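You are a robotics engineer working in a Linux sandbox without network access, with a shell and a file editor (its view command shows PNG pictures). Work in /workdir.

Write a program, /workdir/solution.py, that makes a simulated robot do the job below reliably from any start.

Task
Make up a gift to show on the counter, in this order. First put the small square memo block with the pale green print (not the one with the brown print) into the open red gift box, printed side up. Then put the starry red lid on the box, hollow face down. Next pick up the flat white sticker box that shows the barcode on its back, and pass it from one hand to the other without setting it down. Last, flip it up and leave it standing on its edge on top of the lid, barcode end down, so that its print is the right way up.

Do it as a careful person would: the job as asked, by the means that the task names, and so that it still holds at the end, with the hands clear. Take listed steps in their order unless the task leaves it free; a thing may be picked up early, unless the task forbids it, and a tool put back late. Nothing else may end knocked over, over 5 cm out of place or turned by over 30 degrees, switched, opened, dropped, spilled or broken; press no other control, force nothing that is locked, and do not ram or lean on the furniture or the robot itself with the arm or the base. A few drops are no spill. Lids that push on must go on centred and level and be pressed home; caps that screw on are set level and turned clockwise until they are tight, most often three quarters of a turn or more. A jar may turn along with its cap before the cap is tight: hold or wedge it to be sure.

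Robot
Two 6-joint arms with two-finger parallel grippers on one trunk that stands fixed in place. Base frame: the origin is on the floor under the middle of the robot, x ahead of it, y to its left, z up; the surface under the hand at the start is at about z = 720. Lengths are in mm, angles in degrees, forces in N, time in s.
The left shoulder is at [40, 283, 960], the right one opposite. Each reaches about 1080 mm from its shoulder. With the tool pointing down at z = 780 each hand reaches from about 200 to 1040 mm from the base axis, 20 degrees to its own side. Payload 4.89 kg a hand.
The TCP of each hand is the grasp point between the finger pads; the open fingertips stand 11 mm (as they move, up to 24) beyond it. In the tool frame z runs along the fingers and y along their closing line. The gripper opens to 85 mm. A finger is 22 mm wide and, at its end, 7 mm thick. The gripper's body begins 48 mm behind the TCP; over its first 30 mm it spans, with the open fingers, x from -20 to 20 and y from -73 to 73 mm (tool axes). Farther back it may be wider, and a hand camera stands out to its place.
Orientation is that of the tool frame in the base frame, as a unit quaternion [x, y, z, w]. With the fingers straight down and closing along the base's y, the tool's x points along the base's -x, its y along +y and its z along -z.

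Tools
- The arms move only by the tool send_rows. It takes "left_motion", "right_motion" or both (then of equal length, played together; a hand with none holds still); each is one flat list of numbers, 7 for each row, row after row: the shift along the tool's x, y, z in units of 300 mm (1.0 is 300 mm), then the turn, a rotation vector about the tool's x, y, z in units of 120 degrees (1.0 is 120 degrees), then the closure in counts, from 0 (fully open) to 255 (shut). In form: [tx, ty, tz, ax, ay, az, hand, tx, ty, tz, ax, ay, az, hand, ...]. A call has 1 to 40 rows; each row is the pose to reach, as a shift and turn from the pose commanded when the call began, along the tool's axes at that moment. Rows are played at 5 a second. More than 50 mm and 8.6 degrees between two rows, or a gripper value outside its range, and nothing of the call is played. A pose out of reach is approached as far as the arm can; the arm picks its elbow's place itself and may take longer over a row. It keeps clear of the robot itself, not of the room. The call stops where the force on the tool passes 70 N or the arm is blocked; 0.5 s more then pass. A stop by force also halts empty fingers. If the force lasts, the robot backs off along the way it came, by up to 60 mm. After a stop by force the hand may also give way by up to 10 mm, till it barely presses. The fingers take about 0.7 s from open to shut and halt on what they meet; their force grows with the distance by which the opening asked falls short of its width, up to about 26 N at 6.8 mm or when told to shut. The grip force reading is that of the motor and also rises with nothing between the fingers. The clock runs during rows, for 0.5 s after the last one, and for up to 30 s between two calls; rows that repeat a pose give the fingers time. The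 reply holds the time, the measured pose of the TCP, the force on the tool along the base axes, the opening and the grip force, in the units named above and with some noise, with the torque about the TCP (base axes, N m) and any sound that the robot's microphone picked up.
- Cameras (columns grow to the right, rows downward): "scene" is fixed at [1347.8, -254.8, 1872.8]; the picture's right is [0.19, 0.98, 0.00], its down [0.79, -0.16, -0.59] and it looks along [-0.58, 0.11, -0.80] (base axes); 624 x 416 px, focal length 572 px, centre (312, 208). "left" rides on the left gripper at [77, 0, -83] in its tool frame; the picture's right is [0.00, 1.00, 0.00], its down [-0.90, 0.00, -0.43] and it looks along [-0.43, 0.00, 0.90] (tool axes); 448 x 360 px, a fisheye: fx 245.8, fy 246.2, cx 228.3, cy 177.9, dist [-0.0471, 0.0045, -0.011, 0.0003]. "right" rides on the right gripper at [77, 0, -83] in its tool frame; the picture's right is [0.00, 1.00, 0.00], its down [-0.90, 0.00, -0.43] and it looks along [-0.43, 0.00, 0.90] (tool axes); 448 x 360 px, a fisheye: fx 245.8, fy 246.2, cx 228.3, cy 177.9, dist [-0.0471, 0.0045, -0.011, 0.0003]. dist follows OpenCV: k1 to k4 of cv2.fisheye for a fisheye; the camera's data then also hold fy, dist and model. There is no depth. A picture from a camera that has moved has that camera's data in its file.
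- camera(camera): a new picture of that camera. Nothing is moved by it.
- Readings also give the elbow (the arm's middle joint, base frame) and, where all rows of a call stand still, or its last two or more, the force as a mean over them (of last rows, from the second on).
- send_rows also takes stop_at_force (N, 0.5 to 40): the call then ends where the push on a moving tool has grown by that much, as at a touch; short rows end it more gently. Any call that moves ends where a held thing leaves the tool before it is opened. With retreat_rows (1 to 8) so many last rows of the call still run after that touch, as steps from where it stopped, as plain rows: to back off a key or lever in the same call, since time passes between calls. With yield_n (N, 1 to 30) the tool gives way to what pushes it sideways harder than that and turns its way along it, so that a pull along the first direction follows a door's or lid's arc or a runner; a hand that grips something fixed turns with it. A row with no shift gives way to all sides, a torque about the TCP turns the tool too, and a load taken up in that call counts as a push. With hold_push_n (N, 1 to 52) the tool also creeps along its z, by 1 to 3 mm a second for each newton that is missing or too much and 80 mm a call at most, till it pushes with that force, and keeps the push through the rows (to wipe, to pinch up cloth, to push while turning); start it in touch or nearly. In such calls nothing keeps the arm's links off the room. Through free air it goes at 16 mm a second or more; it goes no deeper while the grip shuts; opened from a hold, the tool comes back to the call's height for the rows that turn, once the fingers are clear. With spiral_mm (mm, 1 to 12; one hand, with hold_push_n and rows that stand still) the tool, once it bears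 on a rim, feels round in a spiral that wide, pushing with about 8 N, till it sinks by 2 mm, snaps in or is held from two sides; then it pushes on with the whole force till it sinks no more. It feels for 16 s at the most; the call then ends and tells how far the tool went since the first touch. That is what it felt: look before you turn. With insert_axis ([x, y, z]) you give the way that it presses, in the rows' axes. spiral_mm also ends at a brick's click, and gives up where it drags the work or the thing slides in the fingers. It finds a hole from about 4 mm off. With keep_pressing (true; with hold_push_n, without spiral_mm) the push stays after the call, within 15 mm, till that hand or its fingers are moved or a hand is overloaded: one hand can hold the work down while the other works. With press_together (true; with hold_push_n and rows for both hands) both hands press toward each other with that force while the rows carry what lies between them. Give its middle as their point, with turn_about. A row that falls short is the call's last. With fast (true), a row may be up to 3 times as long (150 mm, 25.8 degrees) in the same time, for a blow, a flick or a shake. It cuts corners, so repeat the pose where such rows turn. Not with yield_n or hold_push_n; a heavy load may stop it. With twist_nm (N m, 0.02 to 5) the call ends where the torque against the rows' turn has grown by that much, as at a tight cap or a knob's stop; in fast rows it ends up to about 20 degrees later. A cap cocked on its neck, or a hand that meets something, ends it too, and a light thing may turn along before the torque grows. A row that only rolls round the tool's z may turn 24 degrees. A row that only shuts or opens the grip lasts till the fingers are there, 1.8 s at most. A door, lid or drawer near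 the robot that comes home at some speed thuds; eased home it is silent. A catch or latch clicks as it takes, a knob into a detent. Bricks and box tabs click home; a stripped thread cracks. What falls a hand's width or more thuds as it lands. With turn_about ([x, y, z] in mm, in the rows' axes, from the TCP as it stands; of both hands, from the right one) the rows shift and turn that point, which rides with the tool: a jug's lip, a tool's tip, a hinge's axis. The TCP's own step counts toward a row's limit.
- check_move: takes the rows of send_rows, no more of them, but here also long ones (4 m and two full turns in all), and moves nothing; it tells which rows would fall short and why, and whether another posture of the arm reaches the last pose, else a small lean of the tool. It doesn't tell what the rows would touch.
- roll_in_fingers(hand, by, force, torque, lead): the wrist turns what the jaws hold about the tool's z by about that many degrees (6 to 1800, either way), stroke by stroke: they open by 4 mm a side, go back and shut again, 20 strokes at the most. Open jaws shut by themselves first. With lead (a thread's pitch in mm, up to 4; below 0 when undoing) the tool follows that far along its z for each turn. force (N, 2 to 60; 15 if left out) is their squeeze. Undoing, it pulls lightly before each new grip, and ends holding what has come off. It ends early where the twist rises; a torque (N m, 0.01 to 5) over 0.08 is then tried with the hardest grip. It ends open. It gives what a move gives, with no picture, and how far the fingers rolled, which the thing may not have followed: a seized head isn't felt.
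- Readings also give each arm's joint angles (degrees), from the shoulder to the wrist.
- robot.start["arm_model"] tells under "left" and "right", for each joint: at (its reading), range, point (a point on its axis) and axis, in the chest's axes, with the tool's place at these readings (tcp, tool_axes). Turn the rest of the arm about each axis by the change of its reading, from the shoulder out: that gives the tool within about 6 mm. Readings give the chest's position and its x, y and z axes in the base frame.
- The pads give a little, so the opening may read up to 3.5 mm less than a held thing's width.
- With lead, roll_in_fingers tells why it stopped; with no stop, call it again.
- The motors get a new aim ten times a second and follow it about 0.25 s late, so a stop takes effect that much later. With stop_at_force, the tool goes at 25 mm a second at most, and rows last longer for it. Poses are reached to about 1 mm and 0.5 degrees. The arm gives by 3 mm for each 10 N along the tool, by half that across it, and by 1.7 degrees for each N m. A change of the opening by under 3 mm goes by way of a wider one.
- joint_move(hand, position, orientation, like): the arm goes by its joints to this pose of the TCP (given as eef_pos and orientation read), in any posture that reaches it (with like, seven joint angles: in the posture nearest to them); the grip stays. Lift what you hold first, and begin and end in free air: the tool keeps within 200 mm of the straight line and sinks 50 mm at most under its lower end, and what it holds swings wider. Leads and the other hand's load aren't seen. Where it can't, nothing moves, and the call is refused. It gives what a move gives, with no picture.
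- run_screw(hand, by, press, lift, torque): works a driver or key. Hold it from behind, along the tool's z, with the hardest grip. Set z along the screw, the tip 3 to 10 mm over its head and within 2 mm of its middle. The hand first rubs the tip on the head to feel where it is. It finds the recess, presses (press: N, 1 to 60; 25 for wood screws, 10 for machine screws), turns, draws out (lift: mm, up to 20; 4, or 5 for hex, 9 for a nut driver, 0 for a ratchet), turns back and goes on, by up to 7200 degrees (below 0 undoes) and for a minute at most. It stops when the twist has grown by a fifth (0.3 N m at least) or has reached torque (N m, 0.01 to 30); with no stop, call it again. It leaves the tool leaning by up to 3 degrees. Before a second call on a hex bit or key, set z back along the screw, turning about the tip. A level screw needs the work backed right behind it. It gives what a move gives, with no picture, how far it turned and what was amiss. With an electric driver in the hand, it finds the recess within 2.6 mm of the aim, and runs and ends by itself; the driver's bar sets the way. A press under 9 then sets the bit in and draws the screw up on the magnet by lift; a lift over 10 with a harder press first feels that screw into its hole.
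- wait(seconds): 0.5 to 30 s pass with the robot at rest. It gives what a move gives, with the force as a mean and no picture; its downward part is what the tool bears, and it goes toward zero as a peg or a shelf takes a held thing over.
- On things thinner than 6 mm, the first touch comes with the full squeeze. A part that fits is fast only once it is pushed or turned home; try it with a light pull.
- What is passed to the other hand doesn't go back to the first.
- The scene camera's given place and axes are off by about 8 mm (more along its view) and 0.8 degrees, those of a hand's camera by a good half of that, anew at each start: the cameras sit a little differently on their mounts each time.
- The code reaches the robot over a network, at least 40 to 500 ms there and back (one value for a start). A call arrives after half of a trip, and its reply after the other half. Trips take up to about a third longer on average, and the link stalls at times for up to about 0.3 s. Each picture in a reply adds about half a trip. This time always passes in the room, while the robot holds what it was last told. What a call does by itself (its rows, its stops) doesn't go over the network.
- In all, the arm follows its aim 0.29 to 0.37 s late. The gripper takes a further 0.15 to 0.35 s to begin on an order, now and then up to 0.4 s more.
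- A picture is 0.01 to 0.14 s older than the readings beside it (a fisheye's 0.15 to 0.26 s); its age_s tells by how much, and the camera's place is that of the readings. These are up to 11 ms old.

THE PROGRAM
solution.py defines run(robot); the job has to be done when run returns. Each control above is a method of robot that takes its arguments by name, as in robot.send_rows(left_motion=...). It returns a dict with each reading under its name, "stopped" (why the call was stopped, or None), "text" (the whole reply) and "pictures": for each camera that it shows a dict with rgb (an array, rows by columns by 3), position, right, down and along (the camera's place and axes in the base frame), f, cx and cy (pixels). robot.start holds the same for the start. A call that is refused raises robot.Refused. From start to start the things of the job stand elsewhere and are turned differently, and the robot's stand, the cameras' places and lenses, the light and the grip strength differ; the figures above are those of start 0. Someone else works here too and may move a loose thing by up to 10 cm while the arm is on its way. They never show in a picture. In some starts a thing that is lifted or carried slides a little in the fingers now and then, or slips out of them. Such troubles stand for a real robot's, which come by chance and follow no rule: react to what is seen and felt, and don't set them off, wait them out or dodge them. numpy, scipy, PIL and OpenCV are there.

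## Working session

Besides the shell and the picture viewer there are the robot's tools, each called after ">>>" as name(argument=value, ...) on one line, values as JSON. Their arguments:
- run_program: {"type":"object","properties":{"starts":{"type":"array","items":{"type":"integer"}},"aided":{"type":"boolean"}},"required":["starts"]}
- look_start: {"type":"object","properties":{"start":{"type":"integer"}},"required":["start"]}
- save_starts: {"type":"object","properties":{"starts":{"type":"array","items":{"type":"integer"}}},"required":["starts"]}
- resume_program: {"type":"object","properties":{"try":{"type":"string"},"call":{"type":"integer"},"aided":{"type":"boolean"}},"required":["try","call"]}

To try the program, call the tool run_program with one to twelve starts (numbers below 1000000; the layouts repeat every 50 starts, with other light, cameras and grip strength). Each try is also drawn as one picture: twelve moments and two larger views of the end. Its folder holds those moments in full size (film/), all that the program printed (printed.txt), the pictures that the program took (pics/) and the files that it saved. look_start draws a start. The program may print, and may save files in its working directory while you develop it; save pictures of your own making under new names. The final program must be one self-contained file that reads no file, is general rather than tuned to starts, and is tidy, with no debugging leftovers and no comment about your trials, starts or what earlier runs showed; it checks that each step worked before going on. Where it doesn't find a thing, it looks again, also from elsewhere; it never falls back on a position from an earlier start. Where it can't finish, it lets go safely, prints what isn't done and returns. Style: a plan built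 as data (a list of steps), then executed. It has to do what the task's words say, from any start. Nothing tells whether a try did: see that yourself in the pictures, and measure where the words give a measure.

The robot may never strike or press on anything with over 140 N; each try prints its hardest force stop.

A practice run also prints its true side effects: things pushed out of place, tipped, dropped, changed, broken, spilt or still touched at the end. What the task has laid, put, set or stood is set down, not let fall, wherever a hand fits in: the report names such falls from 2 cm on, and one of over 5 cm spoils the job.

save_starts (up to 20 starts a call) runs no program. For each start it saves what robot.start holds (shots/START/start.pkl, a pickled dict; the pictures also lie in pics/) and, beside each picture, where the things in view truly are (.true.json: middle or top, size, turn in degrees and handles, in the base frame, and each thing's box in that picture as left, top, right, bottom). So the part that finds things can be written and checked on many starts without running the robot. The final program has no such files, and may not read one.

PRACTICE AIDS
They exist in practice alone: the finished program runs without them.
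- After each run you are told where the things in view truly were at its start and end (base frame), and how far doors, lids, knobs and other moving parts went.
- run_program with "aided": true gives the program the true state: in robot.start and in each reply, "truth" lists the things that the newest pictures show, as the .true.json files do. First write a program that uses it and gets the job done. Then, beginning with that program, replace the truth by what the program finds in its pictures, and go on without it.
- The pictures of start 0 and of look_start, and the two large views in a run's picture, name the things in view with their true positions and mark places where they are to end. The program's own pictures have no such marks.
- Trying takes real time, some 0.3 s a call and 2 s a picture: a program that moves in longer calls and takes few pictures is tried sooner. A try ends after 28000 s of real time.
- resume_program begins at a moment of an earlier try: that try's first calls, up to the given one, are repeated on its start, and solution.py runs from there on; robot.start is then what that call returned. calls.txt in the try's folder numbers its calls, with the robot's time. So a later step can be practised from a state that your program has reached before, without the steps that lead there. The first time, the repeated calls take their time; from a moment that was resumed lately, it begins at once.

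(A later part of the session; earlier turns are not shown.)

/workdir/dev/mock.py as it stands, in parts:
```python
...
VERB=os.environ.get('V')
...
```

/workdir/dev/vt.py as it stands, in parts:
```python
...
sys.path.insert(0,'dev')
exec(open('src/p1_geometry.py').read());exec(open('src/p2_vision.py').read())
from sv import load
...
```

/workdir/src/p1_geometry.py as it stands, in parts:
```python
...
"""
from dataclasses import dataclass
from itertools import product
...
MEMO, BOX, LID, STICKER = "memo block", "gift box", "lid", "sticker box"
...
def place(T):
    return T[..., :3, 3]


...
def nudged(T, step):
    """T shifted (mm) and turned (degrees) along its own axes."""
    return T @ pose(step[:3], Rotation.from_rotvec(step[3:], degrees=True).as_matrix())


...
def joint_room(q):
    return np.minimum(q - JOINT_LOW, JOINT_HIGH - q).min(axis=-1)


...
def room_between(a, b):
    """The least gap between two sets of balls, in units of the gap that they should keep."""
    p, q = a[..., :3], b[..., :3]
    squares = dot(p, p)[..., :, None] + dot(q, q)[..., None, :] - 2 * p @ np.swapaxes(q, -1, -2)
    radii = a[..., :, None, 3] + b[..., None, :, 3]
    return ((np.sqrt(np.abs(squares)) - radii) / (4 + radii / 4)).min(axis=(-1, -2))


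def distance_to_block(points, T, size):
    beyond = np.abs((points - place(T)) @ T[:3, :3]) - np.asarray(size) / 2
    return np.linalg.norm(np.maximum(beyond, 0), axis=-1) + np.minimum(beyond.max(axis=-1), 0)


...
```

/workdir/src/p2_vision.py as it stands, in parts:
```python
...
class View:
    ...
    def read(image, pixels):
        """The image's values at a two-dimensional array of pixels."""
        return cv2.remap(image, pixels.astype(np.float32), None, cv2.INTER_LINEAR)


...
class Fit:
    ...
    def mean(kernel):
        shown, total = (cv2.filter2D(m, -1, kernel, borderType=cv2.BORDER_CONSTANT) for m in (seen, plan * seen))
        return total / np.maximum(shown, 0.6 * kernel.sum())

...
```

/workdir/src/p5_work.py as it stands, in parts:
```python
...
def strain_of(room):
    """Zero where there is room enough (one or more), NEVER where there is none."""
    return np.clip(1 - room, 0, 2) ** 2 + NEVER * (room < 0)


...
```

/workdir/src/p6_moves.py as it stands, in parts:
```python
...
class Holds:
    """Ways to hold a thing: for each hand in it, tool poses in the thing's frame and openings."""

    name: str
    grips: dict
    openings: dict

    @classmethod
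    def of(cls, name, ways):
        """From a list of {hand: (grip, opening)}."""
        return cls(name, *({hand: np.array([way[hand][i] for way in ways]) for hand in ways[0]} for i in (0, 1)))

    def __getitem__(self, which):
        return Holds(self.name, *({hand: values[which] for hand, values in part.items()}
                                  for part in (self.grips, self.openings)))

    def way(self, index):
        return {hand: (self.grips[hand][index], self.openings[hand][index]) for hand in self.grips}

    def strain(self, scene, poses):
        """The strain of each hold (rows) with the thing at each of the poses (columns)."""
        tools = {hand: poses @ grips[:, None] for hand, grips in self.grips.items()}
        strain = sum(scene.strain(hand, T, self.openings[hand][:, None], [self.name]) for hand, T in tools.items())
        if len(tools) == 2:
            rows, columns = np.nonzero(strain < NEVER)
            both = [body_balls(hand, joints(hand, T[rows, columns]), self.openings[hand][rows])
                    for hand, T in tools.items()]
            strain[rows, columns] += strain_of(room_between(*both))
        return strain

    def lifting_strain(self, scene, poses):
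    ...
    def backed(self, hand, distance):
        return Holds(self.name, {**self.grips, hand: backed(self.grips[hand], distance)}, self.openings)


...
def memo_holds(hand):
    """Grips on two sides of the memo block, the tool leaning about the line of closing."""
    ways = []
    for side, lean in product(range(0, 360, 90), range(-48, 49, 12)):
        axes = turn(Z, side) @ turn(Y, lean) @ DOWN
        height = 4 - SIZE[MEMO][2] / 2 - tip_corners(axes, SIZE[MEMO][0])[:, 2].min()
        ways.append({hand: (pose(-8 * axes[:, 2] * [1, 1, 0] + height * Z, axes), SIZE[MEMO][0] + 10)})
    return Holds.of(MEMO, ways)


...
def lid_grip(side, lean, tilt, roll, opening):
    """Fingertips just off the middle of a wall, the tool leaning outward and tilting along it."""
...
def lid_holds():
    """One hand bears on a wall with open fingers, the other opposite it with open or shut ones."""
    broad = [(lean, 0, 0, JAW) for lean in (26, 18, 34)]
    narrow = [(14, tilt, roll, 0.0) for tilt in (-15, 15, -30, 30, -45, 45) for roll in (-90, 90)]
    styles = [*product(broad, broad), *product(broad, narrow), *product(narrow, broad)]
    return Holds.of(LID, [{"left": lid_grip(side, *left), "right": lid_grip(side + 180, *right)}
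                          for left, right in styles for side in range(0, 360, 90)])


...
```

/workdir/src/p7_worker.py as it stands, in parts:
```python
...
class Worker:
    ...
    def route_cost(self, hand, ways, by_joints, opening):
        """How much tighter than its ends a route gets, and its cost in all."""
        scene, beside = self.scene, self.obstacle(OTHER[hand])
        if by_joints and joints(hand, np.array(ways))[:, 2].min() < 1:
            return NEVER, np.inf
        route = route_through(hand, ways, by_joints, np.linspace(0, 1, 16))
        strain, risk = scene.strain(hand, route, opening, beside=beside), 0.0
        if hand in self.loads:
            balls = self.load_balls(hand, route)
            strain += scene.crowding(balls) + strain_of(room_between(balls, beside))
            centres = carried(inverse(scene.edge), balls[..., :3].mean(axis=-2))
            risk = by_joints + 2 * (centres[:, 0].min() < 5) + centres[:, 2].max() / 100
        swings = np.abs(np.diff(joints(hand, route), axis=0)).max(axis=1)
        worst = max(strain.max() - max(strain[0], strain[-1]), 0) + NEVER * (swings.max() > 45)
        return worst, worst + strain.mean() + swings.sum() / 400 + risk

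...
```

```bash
        self.lost.add(name)
        raise Trouble(f"the {name} is not where it was")

    def glance(self, name, hands):
        """Looks at a thing again; tells whether it is still about where it was."""
        before, views = self.scene.things[name], self.look([*hands, "scene"])
        seen = self.locate(name, views[:-1])
        self.notice_moves(views)
        if not seen and not self.locate(name, views):
            self.miss(name)
        distance, angle = apart(before, self.scene.things[name])
        return distance < 8 and angle < 5

    def confirm(self, name, hands):
        """Makes sure from close by that a thing has stayed in its place."""
        if judge(self.look(hands), name, self.scene.things[name]).refuted:
            self.miss(name)

    def find_lost(self):
        """Seeks what is lost, first near where it was, then all over the counter."""
        free = [hand for hand in HANDS if hand not in self.loads]
        for name in list(self.lost):
            views = []
            self.park(*free)
            for hand in free:
                self.go_look(hand, self.scene.things[name], 380)
                views += self.look([hand])
                self.park(hand)
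            views += self.look(["scene"])
            self.notice_moves(views)
            if self.locate(name, views) or self.locate(name, views, AREA):
                continue
            if self.loads or not self.locate(name, self.survey_views()[0], AREA):
                raise Trouble(f"the {name} is not found")

    def follow_load(self, hand, cameras):
        """Measures how the load has slid between the fingers; tells whether it is seen there."""
        name = self.loads[hand][0]
        spread = np.array([15.0, 2, 15, 0, 15, 0])
        if name == STICKER or abs((self.loads[hand][1])[1, 0]) > 0.7:
            spread = FLAT if name == STICKER else np.array([2.0, 15, 15, 15, 0, 0])
        fit = fit_thing(self.arms.look(cameras), name, self.load_pose(hand), spread, (20, 12, 6, 3, 2))
        if fit.sure:
            self.take(hand, name, fit.pose)
        return fit.sure

    # Handling that several steps share.

    def slide(self, move):
        """Draws a thing over the counter with the fingertips pressed on its top."""
        arms, name, things = self.arms, move.holds.name, self.scene.things
        (hand, (grip, opening)), = move.holds.way(move.index).items()
        self.park(OTHER[hand])
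        self.travel(hand, backed(things[name] @ grip, HOVER), opening)
        if not self.glance(name, [hand]):
            return
        arms.move({hand: shifted(things[name] @ grip, 25 * Z)}, 20)
        self.touch_down(hand, things[name] @ grip, 8)
        self.confirm(name, [hand])
        way = (place(move.target) - place(things[name])) * [1, 1, 0]
        arms.move({hand: shifted(arms.tool(hand), way / DRAG_FOLLOW)}, 5, hold_push_n=5)
        things[name] = shifted(things[name], way)
        arms.move_off({hand: shifted(arms.tool(hand), 20 * Z)}, 8)
        arms.move({hand: backed(arms.tool(hand), HOVER - 20)}, 25)
        self.glance(name, [hand])

    def best_place(self, hand, places, faults, opening):
        name, seat = self.loads[hand]
        holds = Holds.of(name, [{hand: (inverse(seat), opening)}])
        table = holds.lifting_strain(self.scene, places) + self.scene.snugness(name, places) + faults
        return best_moves(table, "put", holds, places)[0]

    def set_down(self, hand, target, opening):
        """Lowers the load onto what is under it, lets go and withdraws."""
        self.touch_down(hand, self.tool_for(hand, target), 20)
        self.check_grip(hand)
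        self.leave(hand)
        self.arms.grip(hand, opening)
        self.withdraw(hand, 95)

    def put_aside(self, hand):
        """Sets the load down on the open counter."""
        name = self.loads[hand][0]
        spots, opening = (free_spots(self.scene, name), JAW) if name == MEMO else (
            spots_at_edge(self.scene), PINCH_OPENING)
        detours = np.linalg.norm(place(spots) - place(self.load_pose(hand)), axis=-1) / 500
        target = easiest([self.best_place(hand, spots, detours, opening)], f"set the {name} down").target
        self.travel(hand, self.tool_for(hand, shifted(target, 50 * Z)))
        self.set_down(hand, target, opening)

    def drop_load(self, hand):
        """Notes that the load has left the hand."""
        name, T = self.loads[hand][0], self.load_pose(hand)
        del self.loads[hand]
        if self.holder(name) is None:
            self.scene.things[name] = lying(name, *place(T)[:2], heading(T))
            self.lost.add(name)

    def recover(self):
        """After trouble: notes what has slipped away, and gets empty hands into the open."""
        arms = self.arms
        for hand, (name, _) in list(self.loads.items()):
            if name == LID or not self.gripping(hand, name):
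                self.drop_load(hand)
        for hand in HANDS:
            if max(apart(arms.tool(hand), PARKED[hand])) > 10:
                self.scene.shunned[hand].append(arms.tool(hand))
            if hand not in self.loads and place(arms.tool(hand))[2] < 1000:
                arms.grip(hand, min(JAW, arms.opening(hand) + 20))
                self.withdraw(hand)
E
cat > src/p8_steps.py <<'E'


# ------------------------------------------------------------------------ looking round


def survey(work):
    work.scene = make_out(*work.survey_views())


def scene_is_known(work):
    return work.scene is not None


# ---------------------------------------------------------------------- the memo block


def pick_up_memo(work):
    scene = work.scene
    places = places_in_box(scene)
    faults = scene.snugness(MEMO, places)
    move = easiest([move for hand in HANDS for move in ways_to(scene, memo_holds(hand), places, faults)],
                   "take the memo block")
    if move.kind == "slide":
        return work.slide(move)
    (hand, (grip, _)), = move.holds.way(move.index).items()
    work.park(OTHER[hand])
    work.travel(hand, backed(scene.things[MEMO] @ grip, HOVER), JAW)
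    if work.glance(MEMO, [hand]):
        work.arms.move({hand: backed(scene.things[MEMO] @ grip, 35)}, 20)
        work.feel_way({hand: scene.things[MEMO] @ grip})
        work.grasp(hand, MEMO, scene.things[MEMO])
        work.arms.move({hand: shifted(work.arms.tool(hand), RISE * Z)}, 15)
        work.check_grip(hand)


def pack_memo(work):
    scene, opening = work.scene, SIZE[MEMO][0] + 9
    hand = work.holder(MEMO)
    if hand is None:
        return pick_up_memo(work)
    move = work.best_place(hand, places_in_box(scene), 0.0, opening)
    if move.strain > 3 * AGAIN:
        return work.put_aside(hand)
    work.travel(hand, work.tool_for(hand, shifted(move.target, (RISE + 10) * Z)))
    work.follow_load(hand, [hand])
    if work.glance(BOX, [hand]):
        target = min(places_in_box(scene), key=lambda T: sum(apart(T, move.target)))
        work.arms.move({hand: work.tool_for(hand, shifted(target, RISE * Z))}, 10)
        work.set_down(hand, target, opening)


def memo_is_packed(work):
    """Whether the memo block is seen to lie in the box with its green print up."""
    things = work.scene.things

    def in_box(T):
        return T is not None and distance_to_block(place(T), things[BOX], SIZE[BOX]) < 0

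    if MEMO not in work.lost and not in_box(things.get(MEMO)):
        return False
    hand = min(HANDS, key=lambda hand: np.linalg.norm(place(work.arms.tool(hand)) - place(things[BOX])))
    work.go_look(hand, things[BOX])
    views = work.look([hand])
    work.locate(BOX, views)
    x, y, _ = place(things[BOX])
    if not in_box(search(views, MEMO, (x - 110, x + 110, y - 110, y + 110), {}, COUNTER + WALL)):
        work.lost.add(MEMO)
        return False
    del things[MEMO]
    work.lost.discard(MEMO)
    return True


# ----------------------------------------------------------------------------- the lid

SQUEEZE = {"hold_push_n": 16, "press_together": True}
BEARING = 3.5


def lid_route(scene, holds, start, target):
    """The freest way to carry the lid to just over the target: its strain and its corners."""
    options = []
    for height, nearer in product((RISE, RISE + 25, RISE + 60), (0, 60, 130)):
        first, last = (lying(LID, *place(T)[:2], heading(T), COUNTER + height) for T in (start, target))
        ways = [first, shifted(between(first, last, 0.5), -nearer * X), last]
        route = np.concatenate([between(A, B, np.linspace(0, 1, 10)) for A, B in zip(ways, ways[1:])])
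        strain = holds.strain(scene, route)[0] + scene.crowding(moved_balls(route, thing_balls(LID)), [LID])
        jump = max(np.abs(np.diff(joints(hand, route @ grips[0]), axis=0)).max() for hand, grips in holds.grips.items())
        options.append((strain.max() + NEVER * (jump > 45) + (height + nearer - RISE) / 150,
                        [*ways, shifted(target, 28 * Z)]))
    return min(options, key=lambda option: option[0])


def held_lid(work):
    return between(*(work.load_pose(hand) for hand in HANDS), 0.5)


def lid_is_held(work):
    return apart(*(work.load_pose(hand) for hand in HANDS))[0] < 6


def toward_left_hand(work, lid):
    """The lid's own axis that runs from the right hand to the left."""
    span = (place(work.arms.tool("left")) - place(work.arms.tool("right"))) @ lid[:3, :3]
    return np.round(unit(span * [1, 1, 0]))


def spread_hands(work, lid, by):
    outward = lid[:3, :3] @ toward_left_hand(work, lid) * by
    work.arms.move_off({hand: shifted(work.arms.tool(hand), MIRROR[hand][1] * outward) for hand in HANDS}, 3)


def carry_lid(work, target, mm=4.0):
    """Carries the lid between the hands, a few rows at a time, as long as it stays there."""
    arms = work.arms
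    while True:
        lid = held_lid(work)
        seats = {hand: inverse(lid) @ arms.tool(hand) for hand in HANDS}
        distance = max(np.linalg.norm(place(target @ seat) - place(lid @ seat)) for seat in seats.values())
        rows = int(max(distance / mm, apart(lid, target)[1] / 2)) + 2
        path = between(lid, target, np.arange(1, rows + 1) / rows)[:10]
        arms.play({hand: path @ seat for hand, seat in seats.items()}, **SQUEEZE)
        if not lid_is_held(work):
            raise Trouble("the lid slipped from between the hands")
        if apart(held_lid(work), path[-1])[0] > 8:
            raise Trouble("the lid cannot be carried further")
        if rows <= len(path):
            return


def squeeze_lid(work, way):
    """Takes the lid between the hands; tells whether it was still where it was planned for."""
    arms, things = work.arms, work.scene.things
    for hand in sorted(HANDS, key=lambda hand: np.linalg.norm(place(arms.tool(hand)) - place(things[LID]))):
        work.travel(hand, shifted(things[LID], RISE * Z) @ way[hand][0], way[hand][1])
    if not work.glance(LID, HANDS):
        return False
    lid = things[LID]
    arms.move({hand: shifted(lid, 30 * Z) @ grip for hand, (grip, _) in way.items()}, 15)
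    work.feel_way({hand: lid @ grip for hand, (grip, _) in way.items()})
    work.confirm(LID, HANDS)
    spread_hands(work, lid, 0.5 - LID_GAP)
    arms.stay(HANDS, 8, **SQUEEZE)
    felt = [arms.tool(hand) @ inverse(grip) for hand, (grip, _) in way.items()]
    LOG("squeezed", [err(T, lid) for T in felt])
    if abs(apart(*felt)[0] - 2 * LID_GAP) > 6:
        spread_hands(work, lid, LID_GAP)
        raise Trouble("the lid is not between the hands")
    middle = between(*felt, 0.5)
    for hand in HANDS:
        work.take(hand, LID, lying(LID, *place(middle)[:2], heading(middle)))
    return True


def follow_lid(work):
    """Measures how far the lid has slid sideways between the hands."""
    lid = held_lid(work)
    sideways = np.abs(np.cross(Z, toward_left_hand(work, lid)))
    fit = fit_thing(work.arms.look(HANDS), LID, lid, np.array([*(10 * sideways), 0, 0, 0]), (20, 10, 5, 3))
    LOG("in hand", err(fit.pose, lid), fit)
    if fit.support > 0.5:
        for hand in HANDS:
            work.take(hand, LID, fit.pose)


def load_at(work, T, free):
    """Lowers the lid to T; gives what then bears on it, over the wrench in `free` air."""
    carry_lid(work, T, 1)
    return work.arms.wrench(place(T)) - free


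def ease_over_rim(work, seat):
    """Lowers the lid past the box's rim, edging toward the side where it bears on it."""
    depth = SIZE[LID][2] - WALL
    for _ in range(7):
        carry_lid(work, shifted(seat, (depth + 4) * Z), 2)
        free = load_at(work, shifted(seat, (depth + 3) * Z), 0.0)
        load = load_at(work, shifted(seat, (depth - 4) * Z), free)
        LOG("rim", load.round(1), err(held_lid(work), seat))
        if load[2] < BEARING:
            return seat
        seat = shifted(seat, 1.7 * unit(np.array([-load[4], load[3], 0])))
    raise Trouble("the lid does not go over the rim")


def lay_lid(work, target):
    """Lowers the lid until it bears, and lets go of it."""
    carry_lid(work, shifted(target, 6 * Z), 2)
    free = load_at(work, shifted(target, 5 * Z), 0.0)
    for depth in (1.5, 4.5, 7.5):
        load = load_at(work, shifted(target, -depth * Z), free)
        LOG("lay", load.round(1))
        if load[2] > BEARING:
            break
    else:
        raise Trouble("nothing bears the lid")
    work.loads.clear()
    work.scene.things[LID] = target
    spread_hands(work, target, LID_GAP + 3)
    work.arms.move_off({hand: shifted(work.arms.tool(hand), RISE * Z) for hand in HANDS}, 15)


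def bring_lid(work, holds, target):
    for corner in lid_route(work.scene, holds, held_lid(work), target)[1]:
        carry_lid(work, corner)


def seat_lid(work, seat):
    """With the lid held over the box: follows the box if it has moved, and lays the lid on it."""
    follow_lid(work)
    work.notice_moves(work.look(["scene"]))
    seat = min(seats_on_box(work.scene), key=lambda T: apart(T, seat)[1])
    if apart(shifted(seat, 28 * Z), held_lid(work))[0] > 20:
        raise Trouble("the gift box has been moved")
    lay_lid(work, ease_over_rim(work, seat))
    work.lid_on = True


def measure_box(work):
    views = []
    for hand in sorted(HANDS, key=lambda hand: -apart(work.arms.tool(hand), PARKED[hand])[0]):
        work.park(OTHER[hand])
        work.go_look(hand, work.scene.things[BOX], 260)
        views += work.look([hand])
    if not work.locate(BOX, views):
        work.miss(BOX)


def put_lid_on(work):
    scene = work.scene
    measure_box(work)
    work.park(*HANDS)
    start = scene.things[LID]
    moves = ways_to(scene, lid_holds(), seats_on_box(scene))
    for move in moves:
        if move.kind != "slide" and move.strain < TOO_TIGHT:
            move.strain += lid_route(scene, move.holds[[move.index]], start, move.target)[0] / 2
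    move = easiest(moves, "bring the lid to the box")
    if move.kind == "slide":
        return work.slide(move)
    if not squeeze_lid(work, move.holds.way(move.index)):
        return
    holds, start = move.holds[[move.index]], held_lid(work)
    try:
        bring_lid(work, holds, move.target)
        (seat_lid if move.kind == "put" else lay_lid)(work, move.target)
    except Trouble:
        if work.loads and lid_is_held(work):
            bring_lid(work, holds, start)
            lay_lid(work, start)
        raise


def lid_is_on(work):
    if work.lid_on:
        box = work.scene.things[BOX]
        work.glance(LID, HANDS)
        LOG("lid on", err(work.scene.things[LID], box @ LID_ON_BOX))
    return work.lid_on


def press_lid(work):
    scene, arms, lid = work.scene, work.arms, work.scene.things[LID]
    moves = []
    for hand in HANDS:
        holds = top_holds(LID, hand)
        tools = lid @ holds.grips[hand]
        swing = np.abs(joints(hand, tools) - joints(hand, arms.tool(hand))).max(axis=-1)
        faults = 3 * (1 + tools[:, 2, 2]) + swing / 300
        moves += best_moves(holds.lifting_strain(scene, lid[None]) + faults[:, None], "press", holds, lid[None])
    move = easiest(moves, "press the lid")
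    (hand, (grip, opening)), = move.holds.way(move.index).items()
    work.park(OTHER[hand])
    work.travel(hand, backed(lid @ grip, HOVER), opening)
    if work.glance(LID, [hand]):
        goal = scene.things[LID] @ grip
        arms.move({hand: shifted(goal, 30 * Z)}, 20)
        work.touch_down(hand, goal, 22)
        arms.stay([hand], 8, hold_push_n=12)
        work.lid_home = abs(place(arms.tool(hand))[2] - place(goal)[2] + 1) < 4
        LOG("proud", place(arms.tool(hand))[2] - place(goal)[2])
        arms.move_off({hand: shifted(arms.tool(hand), 20 * Z)}, 8)
        work.withdraw(hand)


def lid_is_home(work):
    return work.lid_home


# --------------------------------------------------------------------- the sticker box


def pinch_strain(scene, holds, poses):
    (hand,) = holds.grips
    return np.maximum(holds.lifting_strain(scene, poses), holds.backed(hand, PINCH_APPROACH).strain(scene, poses))


def standing_faults(scene, holds):
    """For each pinch, the strain of the best way to stand the sticker box on the lid with it."""
    (grips,) = holds.grips.values()
    stands, faults = stands_on_lid(scene)
    along, aside, _ = place(grips).T
    lever = (aside / 60) ** 2 + 2 * (np.maximum(along + 55, 0) / 60) ** 2
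    return (pinch_strain(scene, holds, stands) + faults).min(axis=1) + lever


def giving_faults(hand, holds):
    """For each pinch, how much it is in the way of the other hand at the box's top end."""
    along, aside, _ = place(holds.grips[hand]).T
    slant = holds.grips[hand][:, 1, 2]
    own_side = MIRROR[hand][1]
    return (along < -50) * (np.maximum(42 - own_side * aside, 0) / 30 + np.maximum(own_side * slant + 0.4, 0))


def pick_up_sticker(work):
    """Slides the sticker box till it stands out over the counter's edge, and pinches it there."""
    scene, arms = work.scene, work.arms
    sticker = scene.things[STICKER]
    inside = carried(inverse(scene.edge), place(sticker)[None])[0, 0]
    offsets = np.array([scene.edge[:3, :3] @ [OVER_EDGE - inside, aside, 0] for aside in range(-400, 401, 40)])
    targets, tight = slid(scene, STICKER, offsets)
    moves, onward = [], []
    for hand in [work.receiver] if work.receiver else HANDS:
        holds = sticker_holds(hand)
        faults = (standing_faults(scene, holds) if work.receiver else giving_faults(hand, holds))[:, None]
        if inside < OVER_EDGE + 10:
            moves += best_moves(pinch_strain(scene, holds, sticker[None]) + faults, "pinch", holds, sticker[None])
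        onward.append((pinch_strain(scene, holds, targets) + faults).min(axis=0))
    faults = np.min(onward, axis=0) + tight + np.linalg.norm(offsets, axis=1) / 150 + AGAIN
    move = easiest(moves + slides(scene, STICKER, targets, faults), "take the sticker box")
    if move.kind == "slide":
        return work.slide(move)
    (hand, (grip, opening)), = move.holds.way(move.index).items()
    work.park(OTHER[hand])
    work.travel(hand, backed(sticker @ grip, PINCH_APPROACH), opening)
    work.go_look(OTHER[hand], sticker, 330)
    if work.glance(STICKER, [OTHER[hand]]):
        work.park(OTHER[hand])
        arms.move({hand: backed(scene.things[STICKER] @ grip, PINCH_APPROACH - 10)}, 10)
        work.feel_way({hand: scene.things[STICKER] @ grip})
        work.grasp(hand, STICKER, scene.things[STICKER])
        arms.move({hand: shifted(arms.tool(hand), 50 * Z)}, 10)
        work.check_grip(hand)


def sticker_is_held(work):
    return work.holder(STICKER) is not None


def choose_meeting(work, giver, poses):
    """The best of these poses to pass the sticker box at, and the other hand's pinch."""
    scene, taker = work.scene, OTHER[giver]
    offer = inverse(work.loads[giver][1])
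    holds = sticker_holds(taker)
    faults = standing_faults(scene, holds) + strain_of(room_between(
        moved_balls(holds.grips[taker], gripper_balls(PINCH_OPENING)), moved_balls(offer, gripper_balls(PINCH_OPENING))))
    usable = np.argsort(faults)[:50]
    pairs = Holds.of(STICKER, [{giver: (offer, PINCH_OPENING), **holds.way(index)} for index in usable])
    own = scene.crowding(moved_balls(poses, thing_balls(STICKER))) + (place(poses)[:, 2] - COUNTER) / 200
    reach = strain_of(joint_room(joints(taker, poses @ pairs.grips[taker][:, None])) / 25) + faults[usable, None]
    near = np.argsort(own + scene.strain(giver, poses @ offer, PINCH_OPENING) + reach.min(axis=0))[:100]
    poses, own = poses[near], own[near]
    stages = [pairs, *(pairs.backed(hand, PINCH_APPROACH) for hand in HANDS)]
    table = np.max([stage.strain(scene, poses) for stage in stages], axis=0) + reach[:, near] + own
    return easiest(best_moves(table, "pass", pairs, poses), "pass the sticker box")


def pass_sticker(work):
    scene, arms = work.scene, work.arms
    if not sticker_is_held(work):
        return pick_up_sticker(work)
    giver = work.holder(STICKER)
    taker = OTHER[giver]
    poses = np.array([scene.edge @ pose([x, y, z], turn(Z, yaw)) for x, y, z, yaw in product(
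        (60, 120, 180, 240), range(-200, 201, 50), (120, 160, 210), range(0, 360, 15))])
    work.park(taker)
    work.travel(giver, work.tool_for(giver, choose_meeting(work, giver, poses).target))
    work.go_look(taker, work.load_pose(giver), 330)
    if not work.follow_load(giver, [taker]):
        raise Trouble("the sticker box is not seen in the hand")
    move = choose_meeting(work, giver, work.load_pose(giver)[None])
    grip, opening = move.holds.way(move.index)[taker]
    work.travel(taker, backed(move.target @ grip, PINCH_APPROACH), opening)
    work.check_grip(giver)
    work.feel_way({taker: move.target @ grip})
    work.grasp(taker, STICKER, work.load_pose(giver))
    work.receiver = taker
    del work.loads[giver]
    arms.grip(giver, opening)
    arms.move_off({giver: backed(arms.tool(giver), PINCH_APPROACH)}, 12)


def sticker_is_passed(work):
    return work.receiver is not None


def stand_sticker(work):
    scene = work.scene
    if not sticker_is_held(work):
        return pick_up_sticker(work)
    hand = work.holder(STICKER)
    other = OTHER[hand]
    work.park(other)
    target = easiest([work.best_place(hand, *stands_on_lid(scene), PINCH_OPENING)], "stand the sticker box").target
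    work.travel(hand, work.tool_for(hand, shifted(target, 45 * Z)))
    work.go_look(other, target, 340)
    if work.glance(LID, [other]):
        seen = work.follow_load(hand, [other])
        LOG("upright seen", seen, err(work.load_pose(hand), shifted(target, 45 * Z)))
        work.arms.move({hand: work.tool_for(hand, shifted(target, 35 * Z))}, 8, 3)
        work.set_down(hand, target, PINCH_OPENING)


def sticker_stands(work):
    things = work.scene.things
    if STICKER not in things or things[STICKER][2, 0] > -0.9:
        return False
    work.park(work.receiver)
    views = work.look(CAMERAS)
    fit = fit_thing(views, STICKER, things[STICKER], np.array([3, 10, 10, 5, 1, 3.0]))
    LOG("stands", err(fit.pose, things[STICKER]), fit, [judge([v], STICKER, fit.pose) for v in views])
    return fit.sure


# ---------------------------------------------------------------------------- the plan


def clear_hands(work):
    """Sets down whatever is still held, and takes the hands away."""
    for hand in list(work.loads):
        work.put_aside(hand)
    work.park(*HANDS)


def hands_are_clear(work):
    return all(apart(work.arms.tool(hand), PARKED[hand])[0] < 20 for hand in HANDS)


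@dataclass
class Step:
    """`act` is gone through, `goes` times at most, until `done` holds."""

    title: str
    act: Callable
    done: Callable
    goes: int


PLAN = [
    Step("find the things on the counter", survey, scene_is_known, 3),
    Step("put the memo block into the gift box", pack_memo, memo_is_packed, 14),
    Step("put the lid on the gift box", put_lid_on, lid_is_on, 10),
    Step("press the lid home", press_lid, lid_is_home, 4),
    Step("pick up the sticker box", pick_up_sticker, sticker_is_held, 10),
    Step("pass the sticker box to the other hand", pass_sticker, sticker_is_passed, 10),
    Step("stand the sticker box on the lid", stand_sticker, sticker_stands, 10),
    Step("take the hands away", clear_hands, hands_are_clear, 4),
]


def carry_out(step, work, troubles):
    troubled = False
    for _ in range(step.goes):
        try:
            if troubled and work.scene:
                work.recover()
                if step.done(work):
                    return True
            troubled = False
            if work.scene:
                work.find_lost()
            step.act(work)
            if step.done(work):
                return True
        except troubles as trouble:
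            print(f"{step.title}: {trouble}")
            troubled = True
    return False


def run(robot):
    work, troubles = Worker(robot), (Trouble, robot.Refused)
    for index, step in enumerate(PLAN):
        if not carry_out(step, work, troubles):
            if work.scene:
                work.lost.clear()
                carry_out(PLAN[-1], work, troubles)
            print("Not done:", "; ".join(step.title for step in PLAN[index:-1] or PLAN[-1:]))
            return
        for spots in work.scene.shunned.values():
            spots.clear()
    print("The gift is made up.")
E
cat > dev/mock.py <<'E'
exec(open('/workdir/dev/off.py').read())
import os
np.set_printoptions(suppress=True,linewidth=200,precision=1)
VERB=os.environ.get('V')
def LOG(*a): pass
def rand_layout(seed):
    rng=np.random.default_rng(seed);o=np.r_[rng.choice([-50,0,50],2),0]
    tr={STICKER:shifted(lying(STICKER,641,230,0),o)}
    blocks=[(shifted(lying(LID,910,-370,-93),o),[200,140,70]),(shifted(lying(LID,965,375,0),o),[111,58,270]),(shifted(lying(LID,855,370,0),o),[60,90,30]),(shifted(lying(LID,1078,-230,0),o),[70,70,22])]
    for n,lo,hi in ((BOX,(610,-140),(880,130)),(LID,(630,-450),(860,-140)),(MEMO,(740,-220),(980,150))):
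        while True:
            T=shifted(lying(n,*rng.uniform(lo,hi),rng.uniform(0,360)),o)
            p=moved_balls(T,thing_balls(n) if n!=BOX else thing_balls(LID))[:,:3]*[1,1,0]+[0,0,730]
            if all(distance_to_block(p,B,s).min()>32 for B,s in blocks+[(t,SIZE[k]) for k,t in tr.items()]) and p[:,0].min()>575+o[0]: break
        tr[n]=T
    return tr
class Rob:
    class Refused(Exception): pass
    start={}
def simulate(s):
    S=layout(s) if s<30 else layout(rand_layout(s),s%12)
    o=np.round((place(S.things[STICKER])-[641,230,729])/50)*50
    true=[(pose(np.add(c,o),turn(Z,y)),sz) for c,sz,y in (((910,-370,755),(200,140,70),-93),((965,375,855),(111,58,270),0),((730,665,835),(430,300,240),90),((855,370,736),(60,90,32),0),((1078,-230,731),(70,70,22),0))]
    if os.environ.get('MOVE'):
        rng=np.random.default_rng(s)
        while True:
            T=shifted(S.things[STICKER],turn(Z,rng.uniform(0,360))@X*rng.uniform(40,100))@pose(axes=turn(Z,rng.uniform(-1,1)*float(os.environ['MOVE'])))
            if S.snugness(STICKER,shifted(T,10*Z))<.1 and place(T)[0]>place(S.edge)[0]+70: S.things[STICKER]=T;break
    st=dict(T={h:PARKED[h] for h in HANDS},w={h:85. for h in HANDS},rows=0,clut=1e9,arm=1e9,joint=1e9,cnt=1e9,acts=[])
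    Arms.tool=lambda a,h:st['T'][h];Arms.opening=lambda a,h:st['w'][h]
    def play(a,paths,**k):
        n=len(next(iter(paths.values())));st['rows']+=n+3
        B={}
        for h in HANDS:
            P=paths.get(h,np.repeat(st['T'][h][None],n,0))
            if h in paths:
                w=a.asked[h];st['w'][h]=70 if w==58 else 18 if w==0 and (W.lid_on) else w
                prev=np.concatenate([st['T'][h][None],P[:-1]]);d=np.array([apart(x,y) for x,y in zip(prev,P)]).max(0)
                if d[0]>50 or d[1]>8.6: st['acts'].append(f'BIGROW{d}')
            q=joints(h,P);B[h]=body_balls(h,q,np.full(n,st['w'][h]));st['joint']=min(st['joint'],joint_room(q).min())
            st['clut']=min(st['clut'],min((distance_to_block(B[h][...,:3],*b)-B[h][...,3]).min() for b in true))
            st['cnt']=min(st['cnt'],(distance_to_block(B[h][:,32:,:3],nudged(S.edge,[500,0,-500,0,0,0]),[1000,3000,1000])-B[h][:,32:,3]).min())
            st['T'][h]=P[-1]
        st['arm']=min(st['arm'],room_between(B['left'],B['right']).min())
        return False
    Arms.play=play;Arms.look=lambda a,c,cover=():[None]*len(c)
    Arms.wrench=lambda a,about:np.array([0,0,10.*(min(abs(about[2]-z+3) for z in (730,772))<2.5),0,0,0])
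    def td(w,h,goal,early): w.arms.move({h:goal},4)
    Worker.touch_down=td
    g=globals();g['fit_thing']=lambda v,n,T,*a,**k:Fit(T,1,50,100);g['judge']=lambda v,n,T:Fit(T,1,50,100)
    g['search']=lambda v,n,*a,**k:S.things[n]
    def ez(moves,what):
        m=_ez(moves,what);st['acts'].append(f"{m.holds.name[:3]}-{m.kind}{''.join(h[0] for h in m.holds.grips) if len(m.holds.grips)==1 else ''}{'N' if any(o[m.index]==0 for o in m.holds.openings.values()) else ''}:{m.strain:.1f}")
        if VERB: print(what,m.strain,m.kind,{h:(place(g),g[:3,2].round(2),g[:3,0].round(2)) for h,(g,o) in m.holds.way(m.index).items()},place(m.target),heading(m.target))
        return m
    g['easiest']=ez
    W=Worker(Rob);W.scene=S;t=time.time();ok=True
    for step in PLAN[1:]:
        if not carry_out(step,W,(Trouble,)): ok=False;break
        for v in S.shunned.values(): v.clear()
    print(s,'OK' if ok else 'FAIL',f"t{st['rows']/5:.0f} cpu{time.time()-t:.0f} clut{st['clut']:.0f} cnt{st['cnt']:.0f} arm{st['arm']:.1f} jnt{st['joint']:.0f}",' '.join(st['acts']),flush=True)
_ez=easiest
if __name__=='__main__':
    for a in sys.argv[1:]:
        for s in (range(*map(int,a.split(':'))) if ':' in a else [int(a)]): simulate(s)
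E
V=1 python dev/mock.py 6
```

```text
take the memo block 0.6421525987046133 put {'left': (array([0. , 0. , 9.3]), array([ 0.,  0., -1.]), array([-0., -1.,  0.]))} [637. 111. 733.] -96.0
bring the lid to the box 0.0 put {'left': (array([-100.9,    0. ,    7.1]), array([ 0.3, -0. , -0.9]), array([ 0.9, -0. ,  0.3])), 'right': (array([101.7,  -0. ,   7.7]), array([-0.4,  0. , -0.9]), array([-0.9,  0. ,  0.4]))} [637. 111. 772.] -86.0Traceback (most recent call last):
  File "/workdir/dev/mock.py", line 65, in <module>
    for s in (range(*map(int,a.split(':'))) if ':' in a else [int(a)]): simulate(s)
                                                                        ~~~~~~~~^^^
  File "/workdir/dev/mock.py", line 59, in simulate
    if not carry_out(step,W,(Trouble,)): ok=False;break
           ~~~~~~~~~^^^^^^^^^^^^^^^^^^^
  File "<string>", line 1838, in carry_out
  File "<string>", line 1607, in put_lid_on
  File "<string>", line 1511, in squeeze_lid
TypeError: err() missing 1 required positional argument: 't'
```

```bash
cd /workdir; sed -i 's/^def LOG(\*a): pass/def LOG(*a): pass\ndef err(*a): pass/' dev/mock.py; export OMP_NUM_THREADS=1 OPENBLAS_NUM_THREADS=1; (V=1 python dev/mock.py 6 > /tmp/a 2>&1 & V=1 python dev/mock.py 0 > /tmp/b 2>&1; wait); cat /tmp/a /tmp/b | sed 's/array//g'
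```

```text
take the memo block 0.6421525987046133 put {'left': (([0. , 0. , 9.3]), ([ 0.,  0., -1.]), ([-0., -1.,  0.]))} [637. 111. 733.] -96.0
bring the lid to the box 0.0 put {'left': (([-100.9,    0. ,    7.1]), ([ 0.3, -0. , -0.9]), ([ 0.9, -0. ,  0.3])), 'right': (([101.7,  -0. ,   7.7]), ([-0.4,  0. , -0.9]), ([-0.9,  0. ,  0.4]))} [637. 111. 772.] -86.0
press the lid 0.05987626351029671 press {'left': (([ 0.,  0., 29.]), ([ 0.,  0., -1.]), ([ 0.9, -0.5,  0. ]))} [637. 111. 772.] -86.0
take the sticker box 4.122162150665878 slide {'left': (([ 0.,  0., 28.]), ([ 0.,  0., -1.]), ([ 0.5, -0.9,  0. ]))} [531. 400. 729.] 0.0
take the sticker box 0.22055528269351382 pinch {'left': (([-42. ,  53.5,   0. ]), ([ 0.5, -0.9,  0. ]), ([-0.9, -0.5,  0. ]))} [531. 400. 729.] 0.0
pass the sticker box 1.3357636602535665 pass {'left': (([-42. ,  53.5,  -0. ]), ([ 0.5, -0.9, -0. ]), ([-0.9, -0.5, -0. ])), 'right': (([-59.,   0.,   0.]), ([ 1., -0.,  0.]), ([-0., -1.,  0.]))} [750.  50. 930.] 59.99999999999999
pass the sticker box 1.3357636602535665 pass {'left': (([-42. ,  53.5,  -0. ]), ([ 0.5, -0.9, -0. ]), ([-0.9, -0.5, -0. ])), 'right': (([-59.,   0.,   0.]), ([ 1., -0.,  0.]), ([-0., -1.,  0.]))} [750.  50. 930.] 59.99999999999999
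stand the sticker box 0.0013223140495874238 put {'right': (([-59.,   0.,  -0.]), ([ 1., -0., -0.]), ([-0., -1., -0.]))} [637. 111. 856.] 3.999999999999981
6 OK t218 cpu40 clut34 cnt21 arm1.1 jnt7 mem-putl:0.6 lid-put:0.0 lid-pressl:0.1 sti-slidel:4.1 sti-pinchl:0.2 sti-pass:1.3 sti-pass:1.3 sti-putr:0.0
take the memo block 0.6421525987046182 put {'left': (([0. , 0. , 9.3]), ([ 0.,  0., -1.]), ([0., 1., 0.]))} [753.  30. 733.] 83.0
bring the lid to the box 0.0 put {'left': (([-99.6,  -5.6,  20.9]), ([ 0.2,  0.2, -0.9]), ([ 0. , -1. , -0.3])), 'right': (([101.7,  -0. ,   7.7]), ([-0.4,  0. , -0.9]), ([-0.9,  0. ,  0.4]))} [753.  30. 772.] -87.00000000000001
press the lid 0.08625923377964947 press {'right': (([ 0.,  0., 29.]), ([ 0.,  0., -1.]), ([-1.,  0.,  0.]))} [753.  30. 772.] -87.00000000000001
take the sticker box 4.660117964785181 slide {'left': (([ 0.,  0., 28.]), ([ 0.,  0., -1.]), ([ 0.7, -0.7,  0. ]))} [579. 310. 729.] 0.0
take the sticker box 0.9537387117046306 pinch {'right': (([-42. , -53.5,   0. ]), ([0.5, 0.9, 0. ]), ([-0.9,  0.5,  0. ]))} [579. 310. 729.] 0.0
pass the sticker box 1.1692565434323234 pass {'right': (([-42. , -53.5,   0. ]), ([0.5, 0.9, 0. ]), ([-0.9,  0.5,  0. ])), 'left': (([-59.,   0.,   0.]), ([ 1., -0.,  0.]), ([ 0.,  1., -0.]))} [798.  50. 930.] 0.0
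pass the sticker box 1.1692565434323225 pass {'right': (([-42. , -53.5,   0. ]), ([0.5, 0.9, 0. ]), ([-0.9,  0.5,  0. ])), 'left': (([-59.,   0.,   0.]), ([ 1., -0.,  0.]), ([ 0.,  1., -0.]))} [798.  50. 930.] 2.3283276230823416e-15
stand the sticker box 0.0013223140495873752 put {'left': (([-59.,   0.,   0.]), ([ 1., -0.,  0.]), ([0., 1., 0.]))} [753.  30. 856.] 2.9999999999999742
0 OK t222 cpu41 clut31 cnt1 arm1.1 jnt0 mem-putl:0.6 lid-putN:0.0 lid-pressr:0.1 sti-slidel:4.7 sti-pinchr:1.0 sti-pass:1.2 sti-pass:1.2 sti-putl:0.0
```

```bash
cd /workdir; python - <<'E'
def sub(f,a,b,n=1):
    s=open(f).read();assert s.count(a)>=1,(f,a);open(f,'w').write(s.replace(a,b) if n==0 else s.replace(a,b,n))
sub('src/p6_moves.py','''    """Ways to hold a thing: for each hand in it, tool poses in the thing's frame and openings."""

    name: str
    grips: dict
    openings: dict

    @classmethod
    def of(cls, name, ways):
        """From a list of {hand: (grip, opening)}."""
        return cls(name, *({hand: np.array([way[hand][i] for way in ways]) for hand in ways[0]} for i in (0, 1)))

    def __getitem__(self, which):
        return Holds(self.name, *({hand: values[which] for hand, values in part.items()}
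                                  for part in (self.grips, self.openings)))
''','''    """Ways to hold a thing: for each hand in it, tool poses in the thing's frame and openings.

    `faults` is what speaks against each way, wherever the thing is.
    """

    name: str
    grips: dict
    openings: dict
    faults: np.ndarray

    @classmethod
    def of(cls, name, ways, faults=0.0):
        """From a list of {hand: (grip, opening)}."""
        grips, openings = ({hand: np.array([way[hand][i] for way in ways]) for hand in ways[0]} for i in (0, 1))
        return cls(name, grips, openings, np.zeros(len(ways)) + faults)

    def __getitem__(self, which):
        grips, openings = ({hand: part[hand][which] for hand in part} for part in (self.grips, self.openings))
        return Holds(self.name, grips, openings, self.faults[which])
''')
sub('src/p6_moves.py','''            strain[rows, columns] += strain_of(room_between(*both))
        return strain
''','''            strain[rows, columns] += strain_of(room_between(*both))
        return strain + self.faults[:, None]
''')
sub('src/p6_moves.py','''        return Holds(self.name, {**self.grips, hand: backed(self.grips[hand], distance)}, self.openings)''','''        return replace(self, grips={**self.grips, hand: backed(self.grips[hand], distance)})''')
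sub('src/p1_geometry.py','import dataclass','import dataclass, replace')
sub('src/p6_moves.py','''    styles = [*product(broad, broad), *product(broad, narrow), *product(narrow, broad)]
    return Holds.of(LID, [{"left": lid_grip(side, *left), "right": lid_grip(side + 180, *right)}
                          for left, right in styles for side in range(0, 360, 90)])
''','''    ways, faults = [], []
    for left, right in (*product(broad, broad), *product(broad, narrow), *product(narrow, broad)):
        for side in range(0, 360, 90):
            ways.append({"left": lid_grip(side, *left), "right": lid_grip(side + 180, *right)})
            faults.append(0.4 * (left in narrow or right in narrow) + 0.02 * (left != right))
    return Holds.of(LID, ways, faults)
''')
sub('src/p6_moves.py','''    ways = []
    for side, lean in product(range(0, 360, 90), range(-48, 49, 12)):''','''    ways, faults = [], []
    for side, lean in product(range(0, 360, 90), range(-48, 49, 12)):''')
sub('src/p6_moves.py','''    return Holds.of(MEMO, ways)''','''        faults.append((lean / 100) ** 2)
    return Holds.of(MEMO, ways, faults)''')
sub('src/p7_worker.py','return worst, worst + strain.mean()','return worst, 5 * worst + strain.mean()')
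sub('dev/mock.py',"            st['T'][h]=P[-1]\n","""            st['T'][h]=P[-1]
            if VERB and h in paths:
                c=(distance_to_block(B[h][:,32:,:3],nudged(S.edge,[500,0,-500,0,0,0]),[1000,3000,1000])-B[h][:,32:,3]).min(-1)
                if c.min()<12 or joint_room(q).min()<5: print('   tight',h,c.argmin(),n,c.min().round(),joint_room(q).argmin(),q[joint_room(q).argmin()],place(P[0]),place(P[-1]))
""")
E
export OMP_NUM_THREADS=1 OPENBLAS_NUM_THREADS=1; (python dev/mock.py 1:8 > /tmp/a 2>&1 & V=1 python dev/mock.py 0 > /tmp/b 2>&1;python dev/mock.py 8:14 >> /tmp/b 2>&1; wait); cat /tmp/a /tmp/b | sed 's/array//g'
```

```text
1 OK t228 cpu35 clut31 cnt2 arm2.1 jnt0 mem-putr:0.8 lid-putN:1.3 lid-pressl:0.1 sti-slidel:4.6 sti-pinchr:0.9 sti-pass:1.4 sti-pass:1.4 sti-putl:0.0
2 OK t237 cpu40 clut12 cnt24 arm0.5 jnt7 mem-putl:0.6 lid-putN:22.7 lid-pressl:0.1 sti-slidel:3.7 sti-pinchr:0.2 sti-pass:1.1 sti-pass:1.1 sti-putl:0.0
3 OK t248 cpu68 clut23 cnt24 arm0.8 jnt7 mem-putl:0.8 lid-slider:4.2 lid-putN:1.1 lid-pressl:0.1 sti-slidel:3.7 sti-pinchr:0.2 sti-pass:1.1 sti-pass:1.1 sti-putl:0.0
4 OK t222 cpu43 clut31 cnt2 arm1.1 jnt0 mem-putr:0.6 lid-putN:1.1 lid-pressr:0.1 sti-slidel:4.6 sti-pinchr:0.9 sti-pass:1.3 sti-pass:1.3 sti-putl:0.0
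5 OK t223 cpu53 clut32 cnt32 arm0.7 jnt5 mem-putr:0.8 lid-putN:1.1 lid-pressl:0.1 sti-slidel:4.0 sti-pinchr:0.3 sti-pass:1.1 sti-pass:1.1 sti-putl:0.0
6 OK t218 cpu54 clut34 cnt21 arm1.1 jnt7 mem-putl:0.6 lid-put:0.0 lid-pressl:0.1 sti-slidel:4.1 sti-pinchl:0.2 sti-pass:1.3 sti-pass:1.3 sti-putr:0.0
7 OK t231 cpu57 clut31 cnt1 arm1.1 jnt0 mem-putl:0.6 lid-putN:1.1 lid-pressr:0.1 sti-slidel:4.7 sti-pinchr:1.0 sti-pass:1.3 sti-pass:1.3 sti-putl:0.0
take the memo block 0.6421525987046182 put {'left': (([0. , 0. , 9.3]), ([ 0.,  0., -1.]), ([0., 1., 0.]))} [753.  30. 733.] 83.0
bring the lid to the box 1.05 put {'left': (([-99.6,  -5.6,  20.9]), ([ 0.2,  0.2, -0.9]), ([ 0. , -1. , -0.3])), 'right': (([101.7,  -0. ,   7.7]), ([-0.4,  0. , -0.9]), ([-0.9,  0. ,  0.4]))} [753.  30. 772.] -87.00000000000001
press the lid 0.08625923377964947 press {'right': (([ 0.,  0., 29.]), ([ 0.,  0., -1.]), ([-1.,  0.,  0.]))} [753.  30. 772.] -87.00000000000001
take the sticker box 4.660117964785181 slide {'left': (([ 0.,  0., 28.]), ([ 0.,  0., -1.]), ([ 0.7, -0.7,  0. ]))} [579. 310. 729.] 0.0
take the sticker box 0.9537387117046306 pinch {'right': (([-42. , -53.5,   0. ]), ([0.5, 0.9, 0. ]), ([-0.9,  0.5,  0. ]))} [579. 310. 729.] 0.0
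   tight right 25 29 39.0 28 [ 36.9  83.   84.8 257.7  66.9  90. ] [ 444.  -396.  1079.3] [504.5 200.2 729. ]
   tight right 3 4 33.0 0 [ 37.   83.   84.5 257.5  67.   90. ] [505.3 201.7 729. ] [509.5 208.9 729. ]
   tight right 13 14 1.0 0 [ 37.4  83.3  82.7 256.   67.4  90. ] [510.3 210.2 729. ] [537.  256.5 729. ]
   tight right 0 1 1.0 0 [ 39.5  85.7  72.2 247.9  69.5  90. ] [537.  256.5 729. ] [537.  256.5 729. ]
   tight right 0 2 1.0 0 [ 39.5  85.7  72.2 247.9  69.5  90. ] [537.  256.5 729. ] [537.  256.5 729. ]
   tight right 1 8 1.0 0 [ 39.5  85.3  72.5 247.8  69.5  90. ] [537.  256.5 731.8] [537.  256.5 779. ]
pass the sticker box 1.1692565434323234 pass {'right': (([-42. , -53.5,   0. ]), ([0.5, 0.9, 0. ]), ([-0.9,  0.5,  0. ])), 'left': (([-59.,   0.,   0.]), ([ 1., -0.,  0.]), ([ 0.,  1., -0.]))} [798.  50. 930.] 0.0
   tight right 0 20 1.0 0 [ 39.5  78.2  78.4 246.6  69.5  90. ] [537.  256.5 787. ] [756.   -3.5 930. ]
pass the sticker box 1.1692565434323225 pass {'right': (([-42. , -53.5,   0. ]), ([0.5, 0.9, 0. ]), ([-0.9,  0.5,  0. ])), 'left': (([-59.,   0.,   0.]), ([ 1., -0.,  0.]), ([ 0.,  1., -0.]))} [798.  50. 930.] 2.3283276230823416e-15
stand the sticker box 0.0013223140495873752 put {'left': (([-59.,   0.,   0.]), ([ 1., -0.,  0.]), ([0., 1., 0.]))} [753.  30. 856.] 2.9999999999999742
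0 OK t222 cpu36 clut31 cnt1 arm1.1 jnt0 mem-putl:0.6 lid-putN:1.1 lid-pressr:0.1 sti-slidel:4.7 sti-pinchr:1.0 sti-pass:1.2 sti-pass:1.2 sti-putl:0.0
8 OK t214 cpu31 clut34 cnt27 arm0.8 jnt3 mem-putr:0.8 lid-putN:1.1 lid-pressl:0.1 sti-slidel:4.4 sti-pinchr:0.9 sti-pass:1.1 sti-pass:1.1 sti-putl:0.0
9 OK t230 cpu47 clut-3 cnt29 arm0.8 jnt1 mem-putr:0.6 lid-putN:1.2 lid-pressr:0.1 sti-slidel:4.8 sti-pinchr:1.1 sti-pass:1.1 sti-pass:1.1 sti-putl:0.0
10 OK t333 cpu78 clut-4 cnt18 arm0.8 jnt9 mem-putl:0.8 lid-slider:8.2 lid-shiftN:5.9 lid-putN:1.2 lid-pressl:0.2 sti-slidel:4.3 sti-pinchr:0.1 sti-pass:1.2 sti-pass:1.2 sti-putl:0.1
11 OK t230 cpu57 clut-4 cnt21 arm1.1 jnt3 mem-putr:0.6 lid-put:0.0 lid-pressr:0.1 sti-slidel:4.9 sti-pinchl:0.7 sti-pass:1.5 sti-pass:1.5 sti-putr:0.0
12 OK t231 cpu51 clut31 cnt2 arm2.1 jnt0 mem-putr:0.8 lid-putN:1.9 lid-pressl:0.1 sti-slidel:4.6 sti-pinchr:0.9 sti-pass:1.4 sti-pass:1.4 sti-putl:0.0
13 OK t300 cpu80 clut-8 cnt16 arm0.7 jnt6 mem-putr:1.0 lid-shiftN:7.9 lid-putN:19.5 lid-pressl:0.1 sti-slidel:5.0 sti-pinchr:0.8 sti-pass:1.1 sti-pass:1.1 sti-putl:0.0
```

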